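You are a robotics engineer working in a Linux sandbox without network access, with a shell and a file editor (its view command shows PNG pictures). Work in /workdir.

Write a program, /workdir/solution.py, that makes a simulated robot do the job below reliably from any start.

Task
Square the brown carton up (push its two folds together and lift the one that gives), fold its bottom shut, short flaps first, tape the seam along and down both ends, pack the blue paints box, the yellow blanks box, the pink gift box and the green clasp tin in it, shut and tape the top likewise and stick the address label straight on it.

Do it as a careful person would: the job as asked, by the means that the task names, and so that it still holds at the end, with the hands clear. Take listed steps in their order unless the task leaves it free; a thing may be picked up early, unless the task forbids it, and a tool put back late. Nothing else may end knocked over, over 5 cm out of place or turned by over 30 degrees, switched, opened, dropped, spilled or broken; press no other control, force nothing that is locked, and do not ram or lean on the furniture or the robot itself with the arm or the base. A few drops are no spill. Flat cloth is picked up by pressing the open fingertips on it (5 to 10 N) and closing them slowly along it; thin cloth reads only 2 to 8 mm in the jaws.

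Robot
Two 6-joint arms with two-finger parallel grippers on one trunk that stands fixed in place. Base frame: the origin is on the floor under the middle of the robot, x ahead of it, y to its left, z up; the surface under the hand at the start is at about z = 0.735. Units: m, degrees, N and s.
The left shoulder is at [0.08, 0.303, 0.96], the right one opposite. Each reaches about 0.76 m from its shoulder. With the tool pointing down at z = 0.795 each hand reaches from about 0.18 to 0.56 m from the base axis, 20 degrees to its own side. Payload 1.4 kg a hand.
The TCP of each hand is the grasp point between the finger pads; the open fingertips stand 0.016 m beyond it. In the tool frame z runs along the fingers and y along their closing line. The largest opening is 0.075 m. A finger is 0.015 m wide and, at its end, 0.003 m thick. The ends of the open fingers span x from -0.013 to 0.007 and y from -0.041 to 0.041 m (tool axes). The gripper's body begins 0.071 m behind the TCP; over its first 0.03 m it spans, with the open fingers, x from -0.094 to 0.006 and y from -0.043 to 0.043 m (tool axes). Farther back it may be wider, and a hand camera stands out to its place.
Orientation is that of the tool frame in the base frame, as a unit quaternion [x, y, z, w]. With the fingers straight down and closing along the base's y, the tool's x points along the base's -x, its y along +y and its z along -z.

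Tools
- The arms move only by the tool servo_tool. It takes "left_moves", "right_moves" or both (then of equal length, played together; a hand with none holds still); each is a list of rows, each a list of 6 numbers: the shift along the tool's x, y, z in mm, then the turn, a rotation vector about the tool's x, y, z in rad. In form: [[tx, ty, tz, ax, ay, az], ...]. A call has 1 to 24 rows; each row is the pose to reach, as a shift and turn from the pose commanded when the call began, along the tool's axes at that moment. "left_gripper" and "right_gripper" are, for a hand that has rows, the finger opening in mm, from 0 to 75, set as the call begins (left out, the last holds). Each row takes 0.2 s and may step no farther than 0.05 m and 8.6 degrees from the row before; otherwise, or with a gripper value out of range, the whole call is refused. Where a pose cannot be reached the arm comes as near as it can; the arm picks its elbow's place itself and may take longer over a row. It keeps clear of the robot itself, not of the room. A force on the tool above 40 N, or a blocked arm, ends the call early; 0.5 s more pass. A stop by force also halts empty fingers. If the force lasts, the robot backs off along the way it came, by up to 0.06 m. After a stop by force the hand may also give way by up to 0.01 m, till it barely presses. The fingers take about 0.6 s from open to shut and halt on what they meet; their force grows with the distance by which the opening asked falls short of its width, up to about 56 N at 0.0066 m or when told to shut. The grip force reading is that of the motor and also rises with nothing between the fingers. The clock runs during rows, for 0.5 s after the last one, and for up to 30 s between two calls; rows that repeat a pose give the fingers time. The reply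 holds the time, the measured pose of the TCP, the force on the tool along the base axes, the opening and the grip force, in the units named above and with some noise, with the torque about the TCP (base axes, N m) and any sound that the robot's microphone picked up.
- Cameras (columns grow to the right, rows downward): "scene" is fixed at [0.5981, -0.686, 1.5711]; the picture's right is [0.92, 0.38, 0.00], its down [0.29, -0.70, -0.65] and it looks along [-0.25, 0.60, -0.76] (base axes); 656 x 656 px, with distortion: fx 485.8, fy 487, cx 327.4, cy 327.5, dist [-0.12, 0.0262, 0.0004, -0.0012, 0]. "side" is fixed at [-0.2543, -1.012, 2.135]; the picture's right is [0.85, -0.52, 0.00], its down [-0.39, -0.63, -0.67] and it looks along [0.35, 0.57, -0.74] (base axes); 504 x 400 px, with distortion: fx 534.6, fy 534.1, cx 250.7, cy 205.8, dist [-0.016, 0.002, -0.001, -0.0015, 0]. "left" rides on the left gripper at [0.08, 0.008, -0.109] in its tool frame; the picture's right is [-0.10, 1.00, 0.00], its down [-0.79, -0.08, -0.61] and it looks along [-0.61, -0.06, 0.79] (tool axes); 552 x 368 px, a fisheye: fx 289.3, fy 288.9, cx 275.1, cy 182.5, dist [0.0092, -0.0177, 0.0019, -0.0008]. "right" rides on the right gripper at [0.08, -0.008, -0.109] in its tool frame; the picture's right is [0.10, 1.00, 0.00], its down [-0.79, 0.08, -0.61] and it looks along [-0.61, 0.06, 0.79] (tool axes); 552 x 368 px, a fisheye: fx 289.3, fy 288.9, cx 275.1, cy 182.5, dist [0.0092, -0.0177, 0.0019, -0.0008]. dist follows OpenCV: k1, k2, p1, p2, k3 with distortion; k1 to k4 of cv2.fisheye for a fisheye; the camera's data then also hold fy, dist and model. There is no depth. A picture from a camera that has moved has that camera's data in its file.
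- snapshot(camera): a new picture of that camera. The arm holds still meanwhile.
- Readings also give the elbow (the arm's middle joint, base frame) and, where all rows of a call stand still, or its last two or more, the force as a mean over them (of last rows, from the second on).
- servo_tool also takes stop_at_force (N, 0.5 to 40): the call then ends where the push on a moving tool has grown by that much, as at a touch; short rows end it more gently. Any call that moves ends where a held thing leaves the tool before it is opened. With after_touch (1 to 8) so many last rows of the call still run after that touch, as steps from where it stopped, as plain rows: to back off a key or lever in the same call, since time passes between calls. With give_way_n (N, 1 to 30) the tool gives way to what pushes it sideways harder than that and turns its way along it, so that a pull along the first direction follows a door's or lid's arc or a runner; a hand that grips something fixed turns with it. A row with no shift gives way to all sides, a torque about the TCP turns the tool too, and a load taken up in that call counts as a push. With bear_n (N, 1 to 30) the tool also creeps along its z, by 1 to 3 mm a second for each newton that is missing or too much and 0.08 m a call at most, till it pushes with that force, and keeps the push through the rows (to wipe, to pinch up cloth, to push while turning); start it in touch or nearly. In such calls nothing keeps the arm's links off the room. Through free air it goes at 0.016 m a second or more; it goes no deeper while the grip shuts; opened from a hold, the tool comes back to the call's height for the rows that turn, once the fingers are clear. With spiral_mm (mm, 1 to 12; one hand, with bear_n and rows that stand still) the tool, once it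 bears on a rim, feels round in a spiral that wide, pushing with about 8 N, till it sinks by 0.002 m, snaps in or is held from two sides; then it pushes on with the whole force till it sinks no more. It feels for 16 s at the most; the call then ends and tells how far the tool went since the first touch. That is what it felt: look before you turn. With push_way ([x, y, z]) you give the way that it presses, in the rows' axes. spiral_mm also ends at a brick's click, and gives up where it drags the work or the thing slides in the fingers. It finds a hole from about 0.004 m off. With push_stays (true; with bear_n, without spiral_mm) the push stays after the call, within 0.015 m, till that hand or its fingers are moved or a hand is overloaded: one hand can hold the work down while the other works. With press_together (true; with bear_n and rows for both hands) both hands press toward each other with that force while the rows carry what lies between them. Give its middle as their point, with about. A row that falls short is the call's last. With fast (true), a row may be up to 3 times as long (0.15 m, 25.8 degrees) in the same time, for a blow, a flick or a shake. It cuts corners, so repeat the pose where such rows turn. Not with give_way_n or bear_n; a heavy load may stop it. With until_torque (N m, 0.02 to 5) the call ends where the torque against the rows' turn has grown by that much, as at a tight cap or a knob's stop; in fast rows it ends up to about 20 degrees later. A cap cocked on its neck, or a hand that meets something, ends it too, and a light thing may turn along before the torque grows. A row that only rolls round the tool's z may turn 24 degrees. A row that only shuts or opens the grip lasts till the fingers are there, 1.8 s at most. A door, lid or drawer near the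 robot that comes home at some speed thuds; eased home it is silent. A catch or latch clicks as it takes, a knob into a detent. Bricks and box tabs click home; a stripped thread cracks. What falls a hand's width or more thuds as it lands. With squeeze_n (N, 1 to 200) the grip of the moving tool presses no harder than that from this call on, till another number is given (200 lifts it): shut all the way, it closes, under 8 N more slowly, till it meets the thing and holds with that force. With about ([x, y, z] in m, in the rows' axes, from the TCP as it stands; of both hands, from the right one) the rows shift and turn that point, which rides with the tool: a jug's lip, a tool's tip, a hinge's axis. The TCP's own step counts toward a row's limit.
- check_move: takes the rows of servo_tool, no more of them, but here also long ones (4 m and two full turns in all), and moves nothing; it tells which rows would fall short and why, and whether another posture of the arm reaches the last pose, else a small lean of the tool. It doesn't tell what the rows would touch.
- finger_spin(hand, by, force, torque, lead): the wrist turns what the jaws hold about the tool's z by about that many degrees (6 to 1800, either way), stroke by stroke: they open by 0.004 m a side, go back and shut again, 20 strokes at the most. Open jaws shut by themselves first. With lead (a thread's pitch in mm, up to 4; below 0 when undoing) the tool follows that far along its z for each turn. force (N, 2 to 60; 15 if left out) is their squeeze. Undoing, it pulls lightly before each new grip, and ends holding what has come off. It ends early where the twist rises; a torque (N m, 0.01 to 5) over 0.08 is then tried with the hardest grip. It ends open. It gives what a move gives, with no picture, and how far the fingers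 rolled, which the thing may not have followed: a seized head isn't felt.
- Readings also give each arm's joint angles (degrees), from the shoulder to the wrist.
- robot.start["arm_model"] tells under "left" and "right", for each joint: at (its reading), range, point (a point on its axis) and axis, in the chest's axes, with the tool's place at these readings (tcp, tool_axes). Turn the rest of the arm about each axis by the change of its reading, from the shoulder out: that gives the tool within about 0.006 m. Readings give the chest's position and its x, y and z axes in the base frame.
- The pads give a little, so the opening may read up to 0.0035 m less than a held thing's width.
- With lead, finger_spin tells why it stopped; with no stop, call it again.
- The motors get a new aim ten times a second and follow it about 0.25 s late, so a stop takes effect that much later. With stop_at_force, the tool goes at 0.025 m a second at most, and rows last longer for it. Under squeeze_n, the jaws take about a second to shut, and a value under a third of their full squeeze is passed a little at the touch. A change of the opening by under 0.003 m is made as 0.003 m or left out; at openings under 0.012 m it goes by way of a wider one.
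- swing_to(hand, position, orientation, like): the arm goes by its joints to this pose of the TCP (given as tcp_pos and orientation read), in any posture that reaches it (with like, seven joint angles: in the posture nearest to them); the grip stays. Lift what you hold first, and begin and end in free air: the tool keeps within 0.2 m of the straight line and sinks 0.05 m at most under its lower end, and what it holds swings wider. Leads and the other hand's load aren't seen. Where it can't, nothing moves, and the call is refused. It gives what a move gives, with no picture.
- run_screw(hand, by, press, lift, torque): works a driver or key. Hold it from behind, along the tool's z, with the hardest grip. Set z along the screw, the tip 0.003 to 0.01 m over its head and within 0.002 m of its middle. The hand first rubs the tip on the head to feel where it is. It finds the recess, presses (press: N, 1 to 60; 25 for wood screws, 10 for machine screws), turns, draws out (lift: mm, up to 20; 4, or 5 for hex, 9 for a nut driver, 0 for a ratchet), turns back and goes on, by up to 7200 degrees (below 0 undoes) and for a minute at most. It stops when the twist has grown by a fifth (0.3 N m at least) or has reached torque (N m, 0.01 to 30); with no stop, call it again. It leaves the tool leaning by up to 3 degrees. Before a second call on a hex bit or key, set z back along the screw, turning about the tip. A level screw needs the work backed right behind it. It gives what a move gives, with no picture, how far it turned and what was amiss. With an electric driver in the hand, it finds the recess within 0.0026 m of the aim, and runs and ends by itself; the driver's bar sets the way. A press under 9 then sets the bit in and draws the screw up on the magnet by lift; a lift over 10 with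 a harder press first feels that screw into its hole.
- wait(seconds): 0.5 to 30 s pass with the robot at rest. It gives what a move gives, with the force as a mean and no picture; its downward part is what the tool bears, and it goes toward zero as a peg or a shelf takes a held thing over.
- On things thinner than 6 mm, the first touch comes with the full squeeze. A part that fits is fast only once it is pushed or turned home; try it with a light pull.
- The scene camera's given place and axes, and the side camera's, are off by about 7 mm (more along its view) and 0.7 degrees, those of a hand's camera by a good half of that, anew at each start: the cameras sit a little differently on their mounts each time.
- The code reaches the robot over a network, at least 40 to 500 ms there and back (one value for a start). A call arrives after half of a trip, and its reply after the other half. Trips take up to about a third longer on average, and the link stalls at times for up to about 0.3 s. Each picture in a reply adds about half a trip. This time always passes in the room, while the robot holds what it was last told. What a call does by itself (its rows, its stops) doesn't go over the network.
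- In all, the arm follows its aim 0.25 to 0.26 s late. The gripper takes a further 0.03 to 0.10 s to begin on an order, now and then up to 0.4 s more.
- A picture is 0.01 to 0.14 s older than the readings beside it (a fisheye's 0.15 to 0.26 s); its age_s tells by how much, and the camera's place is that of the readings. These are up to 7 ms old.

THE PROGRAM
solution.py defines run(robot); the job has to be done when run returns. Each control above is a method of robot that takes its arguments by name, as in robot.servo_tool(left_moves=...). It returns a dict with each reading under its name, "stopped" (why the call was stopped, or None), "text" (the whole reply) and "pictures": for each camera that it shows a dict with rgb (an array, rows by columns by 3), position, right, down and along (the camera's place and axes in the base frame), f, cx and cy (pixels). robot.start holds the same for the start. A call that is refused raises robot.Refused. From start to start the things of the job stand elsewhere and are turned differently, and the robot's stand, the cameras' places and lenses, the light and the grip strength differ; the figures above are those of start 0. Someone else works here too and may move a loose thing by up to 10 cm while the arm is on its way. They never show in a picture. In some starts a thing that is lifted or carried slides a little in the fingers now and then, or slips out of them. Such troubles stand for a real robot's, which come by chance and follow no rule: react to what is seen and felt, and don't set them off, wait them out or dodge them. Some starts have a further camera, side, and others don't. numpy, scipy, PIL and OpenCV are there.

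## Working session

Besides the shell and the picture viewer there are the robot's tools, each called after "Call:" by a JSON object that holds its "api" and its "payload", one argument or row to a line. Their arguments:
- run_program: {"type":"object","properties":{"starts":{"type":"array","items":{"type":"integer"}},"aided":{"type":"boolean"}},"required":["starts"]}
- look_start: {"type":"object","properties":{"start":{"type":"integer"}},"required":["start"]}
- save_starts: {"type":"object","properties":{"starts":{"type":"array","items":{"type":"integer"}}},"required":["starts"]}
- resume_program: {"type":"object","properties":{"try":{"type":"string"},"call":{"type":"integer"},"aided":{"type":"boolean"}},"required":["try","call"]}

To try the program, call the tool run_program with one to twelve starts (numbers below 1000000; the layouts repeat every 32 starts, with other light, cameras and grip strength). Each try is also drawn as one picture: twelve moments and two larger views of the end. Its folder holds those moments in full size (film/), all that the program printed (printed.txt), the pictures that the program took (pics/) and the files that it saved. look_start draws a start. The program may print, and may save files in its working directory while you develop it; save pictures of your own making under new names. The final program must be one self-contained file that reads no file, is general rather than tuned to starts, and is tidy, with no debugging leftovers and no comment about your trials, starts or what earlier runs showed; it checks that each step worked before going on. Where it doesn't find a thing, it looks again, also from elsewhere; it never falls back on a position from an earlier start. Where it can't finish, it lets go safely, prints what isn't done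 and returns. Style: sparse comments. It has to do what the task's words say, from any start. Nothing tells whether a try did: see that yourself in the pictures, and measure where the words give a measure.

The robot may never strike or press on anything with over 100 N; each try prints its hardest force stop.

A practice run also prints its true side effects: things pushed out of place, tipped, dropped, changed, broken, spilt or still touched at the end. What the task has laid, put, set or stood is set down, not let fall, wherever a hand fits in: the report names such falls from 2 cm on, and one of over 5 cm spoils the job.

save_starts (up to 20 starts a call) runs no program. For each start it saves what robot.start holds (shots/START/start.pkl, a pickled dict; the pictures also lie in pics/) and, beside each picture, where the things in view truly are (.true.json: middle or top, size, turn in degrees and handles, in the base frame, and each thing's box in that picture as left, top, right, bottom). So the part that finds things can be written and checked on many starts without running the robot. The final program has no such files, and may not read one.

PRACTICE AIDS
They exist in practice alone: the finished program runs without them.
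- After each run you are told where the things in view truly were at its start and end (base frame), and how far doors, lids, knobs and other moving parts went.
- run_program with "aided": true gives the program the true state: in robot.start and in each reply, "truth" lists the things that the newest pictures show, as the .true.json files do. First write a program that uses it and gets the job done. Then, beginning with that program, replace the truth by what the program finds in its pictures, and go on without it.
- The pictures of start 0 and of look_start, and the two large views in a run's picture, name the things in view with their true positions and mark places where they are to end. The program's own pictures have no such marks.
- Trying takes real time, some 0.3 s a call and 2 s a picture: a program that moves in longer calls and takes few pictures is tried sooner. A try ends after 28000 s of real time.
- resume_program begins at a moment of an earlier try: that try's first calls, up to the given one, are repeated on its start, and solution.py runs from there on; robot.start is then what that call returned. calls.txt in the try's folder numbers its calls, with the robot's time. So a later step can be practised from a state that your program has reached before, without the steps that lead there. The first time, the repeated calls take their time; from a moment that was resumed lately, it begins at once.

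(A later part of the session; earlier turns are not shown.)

```bash
cd /workdir; cat dev/see.py; cat dev/things.py; cat tools/snap.py
```

```text
from rig import *
import copy

# Hue, its tolerance and the saturations at which a tint begins to count and counts fully, against the table's grey.
TINTS = {'card': (58, 13, 0.18, 0.31), 'tape': (62, 12, 0.48, 0.66), 'roll': (58, 16, 0.07, 0.2), 'red': (11, 13, 0.12, 0.3), 'pink': (-14, 13, 0.08, 0.2),
         'yellow': (81, 9, 0.2, 0.4), 'green': (140, 15, 0.23, 0.36), 'blue': (212, 25, 0.06, 0.14)}


def ramp(x, low, high):
    return np.clip((x - low) / (high - low), 0, 1)


def units(v):
    return v / (np.linalg.norm(v, axis=-1, keepdims=True) + 1e-12)


def grid(xs, ys, z=0.0):
    return np.stack(np.broadcast_arrays(np.asarray(xs)[:, None], np.asarray(ys)[None], z), -1).astype(float)


def sample(image, uv):
    places = np.asarray(uv, np.float32).reshape(-1, 2)
    padded = np.resize(places, (len(places) // 1000 + 1, 1000, 2))
    values = cv2.remap(image, padded, None, cv2.INTER_LINEAR, borderMode=cv2.BORDER_REPLICATE)
    return values.reshape(-1, *image.shape[2:])[:len(places)].reshape(uv.shape[:-1] + image.shape[2:])


def behind(eye, P, balls):
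    """Which of the points these spheres hide from the eye."""
    centres, hidden = balls[:, :3] - eye, [np.zeros(0, bool)]
    for first in range(0, len(P), 4000):
        rays = P[first:first + 4000] - eye
        along = units(rays) @ centres.T
        reached = np.clip(along, 0, np.linalg.norm(rays, axis=1, keepdims=True))
        hidden.append(((centres ** 2).sum(1) + reached * (reached - 2 * along) < balls[:, 3] ** 2).any(1))
    return np.concatenate(hidden)


class Picture(View):
    """A view with its colours told against the table's, and the spheres of the robot that may hide things in it."""

    def __init__(self, data, T, blind, cast=None):
        super().__init__(data)
        self.T, self.blind, self.maps = T, blind, {}
        smooth = cv2.GaussianBlur(self.rgb.astype(np.float32), (0, 0), 0.7) + 4
        chroma, grey = -np.diff(np.log(smooth), axis=2), smooth.mean(2)
        table = grid(np.linspace(0.3, 0.75, 40), np.linspace(-0.55, 0.5, 80), TABLE).reshape(-1, 3)
        uv = self.pixel(table[self.shows(table)])
        tints, greys = sample(chroma, uv), sample(grey, uv)
        self.cast = vec(0.03, 0.03) if cast is None else cast
        for radius in (0.16, 0.08, 0.05, 0.035, 0.035) if cast is None else (0.035,):
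            plain = (np.abs(tints - self.cast).max(1) < radius) & (greys > 70)
            if cast is None and plain.any():
                self.cast = np.median(tints[plain], 0)
        self.grey = grey / (np.median(greys[plain]) if plain.sum() > 20 else 160)
        self.chroma = chroma - self.cast.astype(np.float32)
        self.colour = np.dstack([grey, -2 * np.diff(smooth, axis=2)])

    def tint(self, name):
        if name not in self.maps:
            a, b = self.chroma[..., 0], self.chroma[..., 1]
            strength = np.hypot(a, b)
            if name in TINTS:
                hue, off, low, high = TINTS[name]
                match = ramp(np.abs(wrap(np.degrees(np.arctan2(b, a)) - hue)), off + 4, off - 4) * ramp(strength, low, high)
                match *= ramp(self.grey, 0.15, 0.3)
            else:
                low, high = {'white': (0.7, 1.35), 'dark': (0.7, 0.5), 'table': (0.4, 0.6)}[name]
                match = ramp(self.grey, low, high) * ramp(strength, *{'table': (0.1, 0.05)}.get(name, (0.35, 0.2)))
            self.maps[name] = match.astype(np.float32)
        return self.maps[name]

    def shows(self, P):
        eye, uv = self.T[:3, 3], self.pixel(P)
        framed = (units(P - eye) @ self.T[:3, 2] > 0.3) & (uv > 3).all(1) & (uv < (self.w - 4, self.h - 4)).all(1)
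        return framed & ~behind(eye, P, self.blind)

    def screened(self, balls):
        pic = copy.copy(self)
        pic.blind = np.vstack([self.blind, balls])
        return pic


def polygon(corners, size=16):
    return np.array(list(corners) + [corners[-1]] * (size - len(corners)), float)


def prism(tint, rim, low, high):
    rim = np.asarray(rim, float)
    sides = [[(*a, low), (*b, low), (*b, high), (*a, high)] for a, b in zip(rim, np.roll(rim, -1, 0))]
    return [(tint, face) for face in sides + [[(*p, z) for p in rim] for z in (low, high)]]


def oblong(x0, x1, y0, y1):
    return [(x0, y0), (x1, y0), (x1, y1), (x0, y1)]


def circle(x, y, r):
    return [(x + 1.013 * r * np.cos(a), y + 1.013 * r * np.sin(a)) for a in np.arange(16) * np.pi / 8]


def planar(x, z=TABLE):
    return frame((x[0], x[1], z), rz(x[2]))


class Shape:
    """Convex faces with their tints; corners(x) places them by parameters that begin with x, y and yaw."""

    def __init__(self, faces, corners=None):
        size = max(len(face) for _, face in faces)
        self.tints = np.array([tint for tint, _ in faces])
        self.faces = np.array([polygon(face, size) for _, face in faces])
        self.corners = corners or (lambda x: at(planar(x), self.faces))

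    def posed(self, pose):
        return Shape(list(zip(self.tints, self.faces)), lambda x: at(pose(x), self.faces))


class Outline:
    """Points on those edges of a shape that a picture should show."""

    def __init__(self, pic, shape, x, gap=4):
        self.pic, faces, eye = pic, shape.corners(x), pic.T[:3, 3]
        edges = np.roll(faces, -1, 1) - faces
        middles, normals = faces.mean(1), units(np.cross(edges[:, 0], edges[:, 1]))
        inward = np.cross(normals[:, None], edges)
        pitch = np.linalg.norm(middles.mean(0) - eye) / pic.f[0]
        lengths = np.linalg.norm(edges, axis=2)
        counts = np.ceil(lengths / max(gap * pitch, lengths.sum() / 900)).astype(int).ravel()
        index = np.repeat(np.arange(counts.size), counts)
        share = ((np.arange(len(index)) - (np.cumsum(counts) - counts)[index] + 0.5) / counts[index])[:, None]
        f, k = np.divmod(index, faces.shape[1])
        P = faces[f, k] + share * edges[f, k]
        out = units(np.cross(edges[f, k], P - eye))
        out *= np.sign((out * (P - middles[f])).sum(1, keepdims=True)) * np.linalg.norm(P - eye, axis=1, keepdims=True) / pic.f[0]

        def first(Q):
            depth = ((middles - eye) * normals).sum(1) / ((Q - eye) @ normals.T + 1e-12)
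            hits = eye + depth.T[..., None] * (Q - eye)
            within = (hits @ inward.transpose(0, 2, 1) - (faces * inward).sum(2)[:, None] > -1e-12).all(2).T
            depth = np.where(within & (depth > 0), depth, np.inf)
            return np.where(depth.min(1) < np.inf, depth.argmin(1), -1), depth.min(1)

        (inner, _), (outer, depth) = first(P - 1.5 * out), first(P + 1.5 * out)
        alike = (outer >= 0) & (shape.tints[outer] == shape.tints[f])
        bent = np.abs((normals[outer] * normals[f]).sum(1)) < 0.8
        keep = (inner == f) & (depth > 0.985) & (~alike | bent)
        self.whole = (keep & ~alike).sum()
        keep &= pic.shows(P) & pic.shows(P + 3 * out)
        self.f, self.k, self.share, self.alike = f[keep], k[keep], share[keep], alike[keep]
        self.tints, self.P = shape.tints[self.f], P[keep]
        self.uv = pic.pixel(self.P)
        along = pic.pixel(self.P + 1e-3 * units(edges[f, k][keep])) - self.uv
        self.normal = units(along[:, ::-1] * (1, -1))
        self.normal *= np.sign(((pic.pixel(self.P + out[keep]) - self.uv) * self.normal).sum(1, keepdims=True))

    def pixels(self, faces):
        a, b = faces[self.f, self.k], faces[self.f, (self.k + 1) % faces.shape[1]]
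        return self.pic.pixel(a + self.share * (b - a))

    def evidence(self, uv):
        found = np.zeros(uv.shape[:-1], np.float32)
        for tint in set(self.tints):
            found[self.tints == tint] = sample(self.pic.tint(tint), uv[self.tints == tint])
        return found

    def measure(self, reach):
        """How many pixels outside each point the picture's edge lies, and whether one was found."""
        steps = np.arange(-reach - 2.5, reach + 2.6, 0.5)
        line = self.uv[:, None] + self.normal[:, None] * steps[:, None]
        colour, tint = sample(self.pic.colour, line), self.evidence(line)
        before, after = colour[:, 2:-8] + colour[:, 4:-6], colour[:, 6:-4] + colour[:, 8:-2]
        step = np.linalg.norm(before - after, axis=2)
        contrast = step / np.maximum(before[..., 0], after[..., 0]).clip(120)
        gate = tint[:, :-10] * np.where(self.alike[:, None], tint[:, 10:], 1 - 0.75 * tint[:, 10:])
        peak = (step > np.roll(step, 1, 1)) & (step >= np.roll(step, -1, 1))
        peak[:, [0, -1]] = False
        steps = steps[5:-5]
        score = peak * gate * np.minimum(contrast, 0.25) * (1 - 0.4 * (steps / reach) ** 2)
        i, best = np.arange(len(line)), score.argmax(1).clip(1, len(steps) - 2)
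        a, b, c = (step[i, best + d] for d in (-1, 0, 1))
        offset = steps[best] + np.clip(0.25 * (a - c) / np.minimum(a - 2 * b + c, -1e-6), -0.25, 0.25)
        return offset, (score[i, best] > 0.045) & (~self.alike | (reach < 4))


def seek(pics, shape, x, shift, turns):
    """The best of all shifts and these turns of a shape, by its tint inside its outline and the lack of it outside."""
    moves = grid(*[np.linspace(-shift, shift, 1 + 2 * min(9, int(shift / 0.004 + 1)))] * 2).reshape(-1, 3)
    best = (-np.inf, x)
    for yaw in turns:
        trial, score = np.r_[x[:2], x[2] + yaw, x[3:]], np.zeros(len(moves))
        for pic in pics:
            edge = Outline(pic, shape, trial)
            if len(edge.P):
                spacing = max(1.0, shift / 18 * pic.f[0] / np.linalg.norm(edge.P.mean(0) - pic.T[:3, 3]))
                uv = pic.pixel(edge.P[:, None] + moves)
                for d in (1.3 * spacing, 3 * spacing + 1):
                    across = d * edge.normal[:, None]
                    score += (edge.evidence(uv - across) - edge.evidence(uv + across))[~edge.alike].sum(0)
        best = max(best, (score.max(), np.r_[trial[:2] + moves[score.argmax(), :2], trial[2:]]), key=lambda b: b[0])
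    return best[1]


def likeness(pics, shape, x):
    """How much of a shape's outline has its tint inside and not outside."""
    total = 0
    for edge in (Outline(pic, shape, x) for pic in pics):
        inside, outside = (edge.evidence(edge.uv + d * edge.normal)[~edge.alike] for d in (-2, 3))
        total += (inside - outside - 0.35).sum()
    return total


class Fit:
    """A shape's parameters drawn onto the edges in pictures; support is the share of its outline that they bear out."""

    def __init__(self, pics, shape, x, spread, reaches=(6, 4, 3, 2.5), prior=None):
        x, spread = np.array(x, float), np.array(spread, float)
        prior, free = x.copy() if prior is None else prior, np.nonzero(spread)[0]
        for reach in reaches:
            nudged = [shape.corners(x + 1e-3 * spread[i] * (np.arange(len(x)) == i)) for i in free]
            parts, self.shown = [], 0
            for pic in pics:
                edge = Outline(pic, shape, x)
                slopes = np.array([((edge.pixels(c) - edge.uv) * edge.normal).sum(1) * 1e3 for c in nudged]).T
                parts.append((slopes, *edge.measure(reach), ~edge.alike))
                self.shown = max(self.shown, (~edge.alike).sum() / (edge.whole + 1))
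            slopes, offset, found, rim = (np.concatenate(p) for p in zip(*parts))
            step, lag = np.zeros(len(free)), (prior - x)[free] / spread[free]
            for scale in np.geomspace(reach, max(0.6, reach / 5), 8):
                weight = 0.5 * found / (1 + ((offset - slopes @ step) / scale) ** 2)
                self.sureness = slopes.T * weight @ slopes
                step = np.linalg.solve(self.sureness + np.eye(len(free)), slopes.T * weight @ offset + lag)
            x[free] += step * spread[free]
        self.x, self.sureness = x, self.sureness / np.outer(spread[free], spread[free])
        self.count = int((found & rim & (np.abs(offset - slopes @ step) < 1.5)).sum())
        self.support = self.count / max(rim.sum(), 12)
from see import *

HALF_LONG, HALF_SHORT, FLAP, CARD = 0.11, 0.075, 0.076, 0.0035
GOODS = {'blue': (0.095, 0.045, 0.038), 'yellow': (0.085, 0.05, 0.034), 'pink': (0.07, 0.05, 0.028), 'green': (0.047, 0.047, 0.034)}
LABEL_HIGH = 0.075
OPEN, SHUT, FLAT = (0, 0, 0, 0), (90, 90, 90, 90), np.eye(4)


def flat_faces():
    """The carton lying flat: the fold that gives at -y, the bottom flaps at -x."""
    def face(x0, x1, y0, y1):
        return 'card', [(x, y, np.interp(y, (0.035, 0.185), (0.0128, 0.007))) for x, y in oblong(x0, x1, y0, y1)]

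    faces = [face(-0.051, 0.051, -0.185, 0.035), face(-0.047, 0.047, 0.035, 0.185)]
    for s in (-1, 1):
        faces += [face(s * 0.051, s * 0.127, -0.182, 0.032), face(s * 0.047, s * 0.123, 0.038, 0.182)]
    return faces


def carton_faces(shear, upper, lower):
    """Walls and flaps about the walls' middle; the flaps' angles count inward and are those at +x, -x, +y and -y."""
    across, faces = rz(-shear)[:, 1] * HALF_SHORT, []
    ends = ((1, -1), (1, 1)), ((-1, 1), (-1, -1)), ((1, 1), (-1, 1)), ((-1, -1), (1, -1))
    for pair, high, above, below in zip(ends, (0.047, 0.047, 0.051, 0.051), upper, lower):
        a, b = (vec(i * HALF_LONG, 0, 0) + j * across for i, j in pair)
        along = unit(b - a)
        out = vec(along[1], -along[0], 0)
        a, b = a + (out - along) * CARD / 2, b + (out + along) * CARD / 2
        faces.append([a - high * UP, b - high * UP, b + high * UP, a + high * UP])
        for way, angle in ((UP, np.radians(above)), (-UP, np.radians(below))):
            p, q = a + 0.004 * along + high * way, b - 0.004 * along + high * way
            flap = (FLAP + CARD / 2 * np.sin(angle)) * (np.cos(angle) * way - np.sin(angle) * out)
            faces.append([p, q, q + flap, p + flap])
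    return np.array(faces)


def carton_shape(pose, lower):
    """The carton by x, y, yaw, shear and the angles of its upper flaps; pose gives its frame from them."""
    return Shape([('card', face) for face in carton_faces(0, OPEN, lower)], lambda x: at(pose(x), carton_faces(x[3], x[4:], lower)))


def carton_bulk(B, upper, lower):
    boxes = [(B, (0.112, 0.077, 0.053))]
    for k, face in enumerate(at(B, carton_faces(0, upper, lower))):
        if k % 3:
            along, out = face[1] - face[0], face[3] - face[0]
            R = np.column_stack([unit(along), unit(out), unit(np.cross(along, out))])
            boxes.append((frame(face.mean(0), R), (np.linalg.norm(along) / 2, FLAP / 2, CARD / 2)))
    return boxes


def tube(x):
    """The frame of the carton that lies where the flat one lay and has been raised to a shear."""
    middle = rx(-x[3]) @ vec(0, 0, HALF_SHORT) + (0, HALF_SHORT, CARD / 2)
    return planar(x) @ frame(middle, np.array([(0, 0, 1), (1, 0, 0), (0, 1, 0)]))


def goods_faces(tint):
    long, wide, high = GOODS[tint]
    return prism(tint, circle(0, 0, long / 2) if long == wide else oblong(-long / 2, long / 2, -wide / 2, wide / 2), 0, high)


SHAPES = {tint: Shape(goods_faces(tint)) for tint in GOODS}
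SHAPES['flat'] = Shape(flat_faces())
SHAPES['gun'] = Shape(prism('red', oblong(-0.189, -0.06, -0.0374, -0.0174), 0.016, 0.043) + prism('roll', circle(0, 0, 0.0535), 0.006, 0.054)
                      + [('red', [(*p, 0.0545) for p in circle(0, 0, 0.036)])])
SHAPES['label'] = Shape([('white', [(*p, LABEL_HIGH) for p in oblong(-0.057, 0.057, -0.038, 0.038)])]
                        + prism('dark', oblong(-0.024, 0.084, -0.059, 0.059), 0, 0.0726))

# The room that each thing takes, as boxes (middle, half sizes) in its own frame.
BULK = {tint: [((0, 0, size[2] / 2), np.divide(size, 2))] for tint, size in GOODS.items()}
BULK['flat'] = [((0, 0, 0.006), (0.127, 0.185, 0.007))]
BULK['gun'] = [((-0.124, -0.027, 0.029), (0.066, 0.012, 0.016)), ((0, 0, 0.029), (0.05, 0.05, 0.029)),
               ((0.078, -0.025, 0.029), (0.04, 0.046, 0.029))]
BULK['label'] = [((0.03, 0, 0.038), (0.056, 0.06, 0.038)), ((0, 0, 0.07), (0.057, 0.038, 0.007))]


def bulk_of(name, x, lie=FLAT):
    return [(planar(x) @ lie @ frame(middle), half) for middle, half in BULK[name]]


def resting(name, R):
    """The frame of a thing that is turned by R and rests on z = 0, with the part that is grasped over the origin."""
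    middle = R @ BULK[name][0][0]
    return frame((-middle[0], -middle[1], -(SHAPES[name].faces @ R[2]).min()), R)


# The ways in which a thing may come to lie when it is dropped.
LIES = {tint: [FLAT, resting(tint, rx(90)), resting(tint, ry(90))][:3 - (tint == 'green')] for tint in GOODS}
LIES['gun'] = [FLAT] + [resting('gun', R) for R in (rx(180), rx(-90) @ rz(-21.6), rx(90) @ rz(6.6))]
"""offline: a Job whose look() replays a saved picture"""
import sys,os,glob; sys.path.insert(0,'/workdir/dev'); os.makedirs('/tmp/dry',exist_ok=True); os.chdir('/tmp/dry')
from vt import *
from work import *
import harness
def load(run,n):
    f=glob.glob(f'/workdir/runs/{run}/snaps/{n:04d}_*.pkl')[0]; d,T,blind,cast,truth=pickle.load(open(f,'rb'))
    d=dict(d,rgb=cv2.imread(f[:-3]+'png')[:,:,::-1]); p=Picture(d,T,blind.astype(float),cast); p.truth=truth; return p
class Mute:
    n=0
    def __getattr__(s,k): return lambda *a,**b:''
def job(run,ck,pic=None):
    g=pickle.load(open(f'/workdir/runs/{run}/ck/{ck}.pkl','rb')); g.robot=Mute(); g.stand_aside=lambda *a:None
    if pic is not None: g.look=lambda name:pic
    return g
harness._log=sys.stdout
```

```bash
cd /workdir; cat dev/rig.py dev/kin.py
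```

```text
from kin import *
import contextlib
import itertools
import re
from scipy.spatial.distance import cdist
from harness import say  #dbg

TABLE = 0.735
DRAG, DRAG_PER_LOAD = vec(0.4, 0.34, 0.05, 0.8, 0.85, 0.8), vec(0.05, 0.15, 0.22, 0.33, 0.4, 0.3)
SAG, SAG_PER_LOAD = vec(0, 0.06, 0.1, -0.06, 0.09, 0), vec(0, -0.03, -0.06, 0.05, -0.46, 0)
STIFF = np.radians(vec(80, 80, 80, 10, 10, 10))
MOST_GIVE = 0.092
ERROR_MEAN = np.r_[np.zeros(6), 0.25, 0.15, 0.1, 0.5, 0.5, 1.0, np.zeros(2), np.zeros(5), np.zeros(6)]
ERROR_SPREAD = np.r_[1.0, 1.5, 1.5, 3, 2, 4, 0.15, 0.12, 0.1, 0.35, 0.3, 0.6, 0.8, 0.5, 7, 6, 3, 0.5, 1.0, 4, 4, 4, 0.35, 0.35, 0.35]
MM_DEG = np.r_[[1e-3] * 3, [np.pi / 180] * 3]
# With the elbow nearly straight, the joints' friction reads as a great force.
USED_LOW = np.maximum(LOW + 1.5, (-180, -180, 34, -180, -180, -180))
FREE_LOW = np.maximum(LOW + 6, (-100, -50, 35, -90, -90, -120))
CONCESSIONS = [(lean, 0) for lean in sorted(range(63, -64, -3), key=abs)]
CONCESSIONS += sorted(itertools.product(range(-24, 25, 4), (-18, -12, -6, 6, 12, 18)), key=lambda pair: np.hypot(*pair))
TIP, UP, NONE = vec(-0.003, 0, 0.016), vec(0, 0, 1), vec(0, 0, 0)


def tip(p, R, point=TIP):
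    """The tool pose that has this point of the hand at p."""
    return frame(vec(*p) - R @ vec(*point), R)


def up(T, height):
    return shifted(T, height * UP)


class Failure(Exception):
    pass


def hand_balls(width):
    """The hand as spheres (x, y, z, radius) in the tool frame."""
    balls = [(x, y * (width / 2 + 0.0015 + 0.0125 * t), 0.014 - 0.087 * t, 0.002 + 0.0125 * t)
             for t in (0, 0.15, 0.33, 0.55, 0.8) for y in (-1, 1)
             for x in np.linspace(0.005 - 0.012 * t, -0.011 - 0.068 * t, 2 + int(3 * t))]
    balls += [(x, y, -0.088, 0.019) for x in (-0.077, -0.044, -0.011) for y in (-0.033, 0, 0.033)]
    balls += [(-0.044, 0, z, 0.038) for z in (-0.13, -0.165, -0.2)]
    return np.array(balls + [(0.085, 0, -0.115, 0.022), (0.045, 0, -0.125, 0.015), (0.015, 0, -0.13, 0.015)])


def placed(T, balls):
    return np.c_[at(T, balls[:, :3]), balls[:, 3]]


def arm_gap(a, b):
    """The gap between two arms' spheres, less what the robot keeps free by itself."""
    return (cdist(a[:, :3], b[:, :3]) - a[:, 3:] - b[:, 3]).min() - 0.02


def box_gaps(points, frames, halves):
    d = np.abs((points - frames[:, None, :3, 3]) @ frames[:, :3, :3]) - halves[:, None]
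    return (np.linalg.norm(np.maximum(d, 0), axis=2) + np.minimum(d.max(2), 0)).min(0)


def stacked(boxes):
    return [np.array(part) for part in zip(*boxes)]


def clearance(boxes, balls):
    return (box_gaps(balls[:, :3], *stacked(boxes)) - balls[:, 3]).min()


def filling(boxes):
    """Spheres that fill these boxes."""
    balls = []
    for T, half in boxes:
        r = np.clip(min(half), 0.016, 0.03)
        spans = [np.linspace(-h, h, 1 + int(np.ceil(h / 0.8 / r))) for h in np.maximum(np.subtract(half, 0.75 * r), 0)]
        points = at(T, np.stack(np.meshgrid(*spans), -1).reshape(-1, 3))
        balls.append(np.c_[points, np.full(len(points), r)])
    return np.vstack(balls)


class Space(dict):
    """What the arms keep clear of: for each name, boxes as (frame, half sizes)."""

    def boxes(self, without=()):
        trunk = [(frame((0, 0, 0.75)), (0.12, 0.42, 0.21)), (frame((0, 0, 1.2)), (0.05, 0.06, 0.4))]
        trunk += [(frame((0.06, y, z)), half) for y in (-0.3, 0.3) for z, half in ((0.815, (0.1, 0.11, 0.04)), (1, (0.05, 0.05, 0.05)))]
        return trunk + [box for name, group in self.items() if name not in without for box in group]

    def ruler(self, without=(), table=TABLE):
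        frames, halves = stacked(self.boxes(without))
        return lambda balls: (np.minimum(box_gaps(balls[:, :3], frames, halves), balls[:, 2] - table) - balls[:, 3]).min()


class Arm:
    """An arm's commanded pose and a model of where its hand truly is.

    error holds joint offsets, backlash, wrist droop, the base's misplacement and the camera's.
    """

    held, hold, span, weight, heavy, cargo, astray = None, None, 0.0, 0.0, NONE, np.zeros((0, 4)), False

    def __init__(self, name, side, reading):
        self.name, self.side = name, side
        self.error = ERROR_MEAN.copy()
        self.contact = TIP
        self.note(reading)
        self.rebase()

    def rebase(self, astray=False):
        self.way, self.push, self.astray = np.zeros(6), NONE, astray
        self.sent, self.asked, self.aim = self.read, self.motor, self.link(self.motor, self.way)

    def note(self, r):
        self.read = frame(r[self.name + '_tcp_pos'], Rot.from_quat(r[self.name + '_orientation']).as_matrix())
        self.motor = joints_of(self.side, r[self.name + '_joint angles'])
        self.width, self.joints = r[self.name + '_grip_width'], r[self.name + '_joint angles']
        self.force = vec(*r[self.name + '_ft_force'])  #dbg

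    def droop(self, q, e):
        _, P, A = forward(self.side, q)
        heavy = at(forward(self.side, q)[0], (-0.044, 0, -0.11))
        load = np.cross(heavy - P[3:5], (0, 0, -1))
        return np.r_[0, 0, 0, e[12:14] * np.tanh((load * A[3:5]).sum(1) / 0.02), 0]

    def stand(self, e):
        B = frame((0.06, 0.3 * self.side, 0.96))
        return B @ twist(np.r_[e[14:19], 0] * MM_DEG) @ inv(B)

    def link(self, motor, way, e=None):
        e = self.error if e is None else e
        return motor + e[:6] - e[6:12] * way + self.droop(motor, e)

    def hand(self, motor, way, e=None):
        e = self.error if e is None else e
        return self.stand(e) @ forward(self.side, self.link(motor, way, e))[0]

    @property
    def pose(self):
        return self.hand(self.motor, self.way)

    @property
    def goal(self):
        return self.stand(self.error) @ forward(self.side, self.aim)[0]

    @property
    def touch(self):
        return at(self.pose, self.contact)

    @property
    def lag(self):
        return self.touch - at(self.goal, self.contact)

    def angles(self, T):
        """The link angles for a pose; where a joint's range ends, the others keep the point of contact in place."""
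        T = inv(self.stand(self.error)) @ T
        q, low, high = inverse(self.side, T)[0], USED_LOW + self.error[:6], HIGH - 1.5 + self.error[:6]
        for _ in range(4 * np.any((q < low) | (q > high))):
            q = np.clip(q, low, high)
            free = [0, 1, 2 if q[2] > low[2] else 3]
            J, miss = self.lever(q)[:, free], at(T, self.contact) - at(forward(self.side, q)[0], self.contact)
            q[free] += np.degrees(np.linalg.solve(J.T @ J + 1e-3 * np.eye(3), J.T @ miss))
        return np.clip(q, low, high)

    def room(self, T):
        q, room = inverse(self.side, inv(self.stand(self.error)) @ T)
        q = q - self.error[:6]
        return min(room + 3, (q - LOW).min() - 1.5, (HIGH - q).min() - 1.5, inverse(self.side, forward(self.side, q)[0])[1] + 3)

    def within(self, T, margin=3):
        """The pose, leaned and if need be turned about the fingertips as little as it takes to be in reach."""
        end = at(T, TIP)
        across = rz(heading(end - (0.06, 0.3 * self.side, 0))) @ vec(0, -1, 0)
        for lean, yaw in CONCESSIONS:
            S = tip(end, turn(across, lean) @ rz(yaw) @ T[:3, :3])
            if self.room(S) >= margin:
                return S
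        return T

    def shape(self, width=None):
        """A function that gives the arm from its elbow on, with what it carries, as spheres for given link angles."""
        hand, stand = np.vstack([hand_balls(self.width if width is None else width), self.cargo]), self.stand(self.error)
        share = np.linspace(0, 1, 6)[:, None]

        def balls(q):
            T, P, A = forward(self.side, q)
            bend = P[2] - 0.06 * (rz(q[0]) @ ry(q[1] + q[2]))[:, 0]
            links = np.vstack([P[2], bend + (P[3] - bend) * share, (P[3] + P[4]) / 2, P[4] + 0.065 * A[4]])
            return placed(stand, np.vstack([placed(T, hand), np.c_[links, np.full(9, 0.036)]]))
        return balls

    def balls(self, T=None, width=None):
        return self.shape(width)(self.aim if T is None else self.angles(T))

    def lever(self, q, point=None):
        return jacobian(self.side, q, at(forward(self.side, q)[0], self.contact if point is None else point))[:3]

    def burden(self, q):
        """By how many degrees friction holds each joint back, and by how many its load does."""
        T, P, A = forward(self.side, q)
        middles = [(P[1] + P[2]) / 2, (P[2] + P[3]) / 2, (P[3] + P[4]) / 2, at(T, (-0.044, 0, -0.1))]
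        own = sum(np.cross(p - P, (0, 0, -w)) * (np.arange(6) <= last)[:, None]
                  for p, w, last in zip(middles, (12.8, 9.8, 3.9, 7.8), (1, 2, 3, 5)))
        own = (own * A).sum(1)
        carried = -self.lever(q, self.heavy)[2] * self.weight
        total = own + carried - self.push @ self.lever(q)
        return DRAG + DRAG_PER_LOAD * np.abs(total), SAG + SAG_PER_LOAD * own - carried / STIFF

    @property
    def pressing(self):
        """The force that the hand puts on what it touches, reckoned from how far the joints are held back."""
        drag, sag = self.burden(self.motor)
        torque = (self.asked - self.motor - sag - drag * self.way) * STIFF
        weight = 1 / (drag * STIFF + 0.15)
        return np.linalg.lstsq(self.lever(self.motor).T * weight[:, None], torque * weight, rcond=None)[0]

    def order(self, q, push=None, extra=0):
        """The pose to command so that the links come to q against friction and backlash, and push with that force."""
        self.push = self.push if push is None else push
        self.way = np.clip(self.way + (q - self.aim) / 0.25, -1, 1)
        self.aim = q
        e = self.error
        drag, sag = self.burden(q)
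        motor = q - e[:6] - self.droop(q - e[:6], e) + (e[6:12] + drag) * self.way + sag + extra
        give = self.lever(q).T @ self.push / STIFF
        motor += give * min(1, MOST_GIVE / (np.linalg.norm(self.lever(q, NONE) @ np.radians(give)) + 1e-9))
        self.asked = np.clip(motor, LOW - 1, HIGH + 1)
        return forward(self.side, self.asked)[0]

    def eased(self):
        """Rows to end with, in which friction holds a heavy load up, if the hand would else trail so far as to count as blocked."""
        drag, sag = self.burden(self.asked)
        poses = [forward(self.side, self.asked - drag * self.way - part)[0] for part in (-drag * self.way, np.clip(sag, -0.6 * drag, 0.6 * drag), sag)]
        return [poses[0], poses[0], poses[1]] if self.weight > 2 and apart(poses[0], poses[2])[1] > 6.5 else []


def strides(knots, pace, n=None):
    """Joint angles at even steps along these knots, with a rest at each so that no corner is cut."""
    lengths = np.array([np.max(np.abs(b - a) / vec(0.7, 0.7, 0.8, 1, 1, 1.1)) for a, b in zip(knots, knots[1:])]) + 1e-6
    counts = np.ceil(lengths / pace).astype(int)
    while counts.sum() + len(counts) - 1 < (n or 0):
        counts[np.argmax(lengths / counts)] += 1
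    return [a + (b - a) * k / m for a, b, m in zip(knots, knots[1:], counts) for k in range(m + 1)][1:]


class Rig:
    def __init__(self, robot):
        self.robot, self.space, self.heard = robot, Space(), ''
        self.L, self.R = Arm('left', 1, robot.start), Arm('right', -1, robot.start)
        self.arms = (self.L, self.R)

    def call(self, name, **args):
        r = getattr(self.robot, name)(**args)
        if 'left_tcp_pos' in r:
            for arm in self.arms:
                arm.note(r)
        return r

    def other(self, arm):
        return self.R if arm is self.L else self.L

    def send(self, orders, jaws=None, **options):
        """Play commanded poses, given for each arm in lists of equal length; jaws gives openings."""
        ends = {arm: arm.eased() for arm in orders}
        self.play({arm: poses + (ends[arm] or poses[-1:] * max(map(len, ends.values()))) for arm, poses in orders.items()}, jaws, **options)

    def play(self, orders, jaws=None, patience=4, **options):
        rows = {arm: [arm.sent] for arm in orders}
        for poses in zip(*orders.values()):
            ends = [(rows[arm][-1], T) for arm, T in zip(orders, poses)]
            n = 1 + int(max(np.max(np.divide(apart(*pair), (0.047, 8.2))) for pair in ends))
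            for arm, pair in zip(orders, ends):
                rows[arm] += [blend(*pair, (k + 1) / n) for k in range(n)]
        total = len(rows[arm]) - 1
        done = int(np.ceil(total / np.ceil(total / 24)))
        args = {arm.name + '_gripper': min(75.0, 1000.0 * width) for arm, width in (jaws or {}).items() if arm in rows}
        for arm in rows:
            steps = inv(arm.sent) @ np.array(rows[arm][1:done + 1])
            args[arm.name + '_moves'] = np.c_[steps[:, :3, 3] * 1000, rotvec(steps[:, :3, :3])].tolist()
        r = self.call('servo_tool', **args, **options)
        self.heard += ' '.join(re.findall('heard: (.*)', r['text']))
        # A hand that merely trails under its load counts as blocked when the call ends.
        trailing = any(arm.weight > 2 and f'row {done} ({arm.name} hand): the arm was blocked;' in (r['stopped'] or '')
                       and apart(rows[arm][done], arm.read)[1] < 15 for arm in rows)
        if r['stopped'] and not trailing:
            say('STOP', r['stopped'])  #dbg
            for arm in self.arms:
                arm.rebase(astray=True)
            raise Failure(r['stopped'].split(';')[0].split(': ')[-1])
        short = re.search(r'(\w+) hand out of reach\D*(\d+).*?short by ([\d.]+) m and ([\d.]+) deg', r['text'])
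        done, miss = (int(short[2]), vec(short[3], short[4])) if short else (done, 0)
        for arm, (*_, before, last) in ((arm, rows[arm][:done + 1]) for arm in rows):
            arm.sent = last
            if short and short[1] == arm.name:
                arm.sent, arm.astray = blend(last, before, min(1, np.mean(miss / np.add(apart(last, before), 1e-6)))), True
        for arm in self.arms if trailing else ():
            arm.sent, arm.astray = arm.read, True
        if np.any(miss > vec(0.03, 15)) or not patience:
            for arm in rows:
                arm.aim = arm.link(arm.motor, arm.way)
            raise Failure(f'the {short[1]} arm is in the way of the robot')
        if done < total:
            self.play({arm: rows[arm][done + 1:] for arm in rows}, patience=patience - bool(short), **options)

    def move(self, paths, step=0.03, swing=6.0, push=None, rows=1, **options):
        """Take the hands through true poses along straight lines, in step with each other."""
        paths = {arm: np.reshape(path, (-1, 4, 4)) for arm, path in paths.items()}
        dense = {arm: [arm.goal] for arm in paths}
        for i in range(max(map(len, paths.values()))):
            ends = {arm: (dense[arm][-1], path[min(i, len(path) - 1)]) for arm, path in paths.items()}
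            n = max(rows, 1 + int(max(np.max(np.divide(apart(*ends[arm]), (step, swing))) for arm in paths) - 1e-6))
            for arm in paths:
                dense[arm] += [blend(*ends[arm], (k + 1) / n) for k in range(n)]
        for arm in paths:
            if min(arm.room(T) for T in dense[arm][1:]) < -10:
                raise Failure(f'the {arm.name} hand cannot reach there')
        orders = {}
        for arm in paths:
            forces = np.linspace(arm.push, (push or {}).get(arm, arm.push), len(dense[arm]))
            orders[arm] = [arm.order(arm.angles(T), F) for T, F in zip(dense[arm][1:], forces[1:])]
        self.send(orders, **options)

    def route(self, arm, end, balls, other):
        """Link angles from where the arm is to end that keep clear of things and of the other arm's spheres."""
        ruler, chance = self.space.ruler(), np.random.default_rng(0)
        ends = [balls(arm.aim), balls(end)]
        gaps = [min(ruler(b), arm_gap(b, other)) for b in ends]

        def clear(q):
            b = balls(q)
            away = [np.linalg.norm(b[0, :3] - e[0, :3]) for e in ends]
            need = min(0.028, *(g + 0.15 * d - 0.002 for g, d in zip(gaps, away)))
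            return ruler(b) > need and arm_gap(b, other) > need

        def free(a, b):
            return clear(b) and all(map(clear, chance.permutation(strides([a, b], 2.5))))

        def nearest(tree, q):
            return min(tree, key=lambda branch: np.abs(branch[-1] - q).sum())

        trees, knots = ([[arm.aim]], [[end]]), [arm.aim, end] if free(arm.aim, end) else None
        for k in range(2500):
            if knots:
                break
            spread = min(15 + k / 10, 45) * vec(0.7, 0.8, 1, 1, 0.8, 0.8)
            q = arm.aim + (end - arm.aim) * chance.uniform(-0.1, 1.1) + spread * (chance.normal(size=6) - (0, 0.6, 0.4, 0, 0, 0))
            q = np.clip(q, FREE_LOW, HIGH - 6)
            branch = nearest(trees[k % 2], q)
            q = branch[-1] + (q - branch[-1]) * min(1, chance.uniform(5, 30) / np.abs(q - branch[-1]).max())
            if free(branch[-1], q):
                trees[k % 2].append(branch + [q])
                across = nearest(trees[1 - k % 2], q)
                if free(q, across[-1]):
                    knots = (branch + [q] + across[::-1])[::1 - 2 * (k % 2)]
        for _ in range(40 if knots and len(knots) > 2 else 0):
            i, j = np.sort(chance.choice(len(knots) - 1, 2, replace=False))
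            a, b = (knots[n] + (knots[n + 1] - knots[n]) * np.clip(chance.uniform(-0.5, 1.5), 0, 1) for n in (i, j))
            if free(a, b):
                knots = knots[:i + 1] + [a, b] + knots[j + 1:]
                knots = [q for q, last in zip(knots, [None] + knots) if last is None or np.abs(q - last).max() > 1e-6]
            if len(knots) == 2:
                break
        return knots

    def align(self, arm):
        """After a stop, make the pose that the robot holds as commanded known again."""
        arm.astray = False
        with contextlib.suppress(self.robot.Refused):
            self.call('swing_to', hand=arm.name, position=arm.sent[:3, 3].tolist(), like=list(arm.joints),
                      orientation=Rot.from_matrix(arm.sent[:3, :3]).as_quat().tolist())

    def travel(self, goals, jaws=None, pace=7.0):
        """Take the hands to true poses by their joints, round what is in the way."""
        for arm in goals:
            arm.push = NONE
            if arm.astray:
                self.align(arm)
        ends = {arm: arm.angles(goals[arm]) if arm in goals else arm.aim for arm in self.arms}
        shapes = {arm: arm.shape(max(arm.width, (jaws or {}).get(arm, 0))) for arm in self.arms}
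        if min(arm.room(T) for arm, T in goals.items()) < -10:
            raise Failure('a place is out of reach')
        for first, second in sorted((self.arms, self.arms[::-1]), key=lambda pair: -arm_gap(shapes[pair[0]](ends[pair[0]]), pair[1].balls())):
            knots = {arm: self.route(arm, ends[arm], shapes[arm], shapes[other](q))
                     for arm, other, q in ((first, second, second.aim), (second, first, ends[first])) if arm in goals}
            if all(knots.values()):
                break
        else:
            raise Failure('there is no free way for the hands')
        n = max(len(strides(k, pace)) for k in knots.values())
        ways = {arm: strides(k, pace, n) for arm, k in knots.items()}
        if len(ways) == 1 or all(arm_gap(*map(lambda arm, q: shapes[arm](q), ways, qs)) > 0.028 for qs in zip(*ways.values())):
            self.send({arm: [arm.order(q) for q in way] for arm, way in ways.items()}, jaws)
        else:
            for arm, k in knots.items():
                self.send({arm: [arm.order(q) for q in strides(k, pace)]}, jaws)

    def settle(self, *arms, tolerance=0.003):
        """Let free hands come to rest, and nudge them once if they stand off their goals."""
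        self.send({arm: [arm.sent] for arm in arms})
        orders = {}
        for arm in arms:
            if apart(arm.pose, arm.goal)[0] > tolerance:
                miss = np.clip(arm.aim - arm.link(arm.motor, arm.way), -1.5, 1.5)
                miss *= np.abs(miss) > vec(0.2, 0.2, 0.25, 0.4, 0.5, 1)
                extra = np.where(miss * arm.way > 0, miss, 0)
                arm.way = np.where(miss == 0, arm.way, np.sign(miss))
                orders[arm] = [arm.order(arm.aim, extra=extra)] * 2
        if orders:
            self.send(orders)

    def grip(self, arm, width, squeeze=200, rows=2):
        self.send({arm: [arm.sent] * rows}, {arm: width}, squeeze_n=squeeze)
        return arm.width

    def bear(self, push, rows=2):
        """Change the forces with which the hands push where they are."""
        self.move({arm: arm.goal for arm in push}, push=push, rows=rows)
from geo import *

UPPER, FORE, CRANK, NECK = 0.264, 0.2522, 13.76, 0.074
WRIST = vec(-0.044, 0, -0.1664)
LOW, HIGH = vec(-140, -86, 4, -86, -86, -116), vec(140, 116, 173, 86, 86, 116)


def forward(side, q):
    """Tool pose and the six joint axes (point, direction) for the angles heading, shoulder, elbow, pitch, yaw, roll."""
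    base = vec(0.06, 0.3 * side, 0.96)
    H = rz(q[0])
    n = H[:, 1]
    shoulder = base + 0.02 * H[:, 0]
    elbow = shoulder + UPPER * (H @ ry(q[1]))[:, 2]
    knuckle = elbow + FORE * (H @ ry(q[1] + q[2] - CRANK))[:, 2]
    N = H @ ry(q[1] + q[2] + q[3])
    wrist = knuckle + NECK * N[:, 2]
    R = N @ rx(-q[4]) @ rz(q[5])
    points = np.array([base, shoulder, elbow, knuckle, wrist, wrist])
    axes = np.array([(0, 0, 1), n, n, n, -N[:, 0], R[:, 2]])
    return frame(wrist - R @ WRIST, R), points, axes


def inverse(side, T):
    """Joint angles for a tool pose and how many degrees they stay off their ends (negative: out of reach)."""
    w = at(T, WRIST) - vec(0.06, 0.3 * side, 0.96)
    h = heading(w)
    H = rz(h)
    R, w = H.T @ T[:3, :3], H.T @ w
    pitch = np.degrees(np.arctan2(R[0, 2], R[2, 2])) % 360
    pitch -= 360 * (pitch > 300)
    yaw = np.degrees(np.arcsin(np.clip(R[1, 2], -1, 1)))
    roll = np.degrees(np.arctan2(R[1, 0], R[1, 1]))
    a, b = w[0] - 0.02 - NECK * np.sin(np.radians(pitch)), w[2] - NECK * np.cos(np.radians(pitch))
    c = (a * a + b * b - UPPER ** 2 - FORE ** 2) / (2 * UPPER * FORE)
    bend = np.arccos(np.clip(c, -1, 0.985))
    shoulder = np.degrees(np.arctan2(a, b) - np.arctan2(FORE * np.sin(bend), UPPER + FORE * np.cos(bend)))
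    elbow = np.degrees(bend) + CRANK
    q = vec(h, shoulder, elbow, pitch - shoulder - elbow, yaw, roll)
    room = min((q - LOW).min(), (HIGH - q).min(), (0.925 - c) * 150)
    return q, room


def joints_of(side, read):
    return vec(-side * read[0], read[1], read[3], read[4], side * (read[5] - 90), -side * read[6])


def jacobian(side, q, point=None):
    T, P, A = forward(side, q)
    return np.hstack([np.cross(A, (T[:3, 3] if point is None else point) - P), A]).T
```

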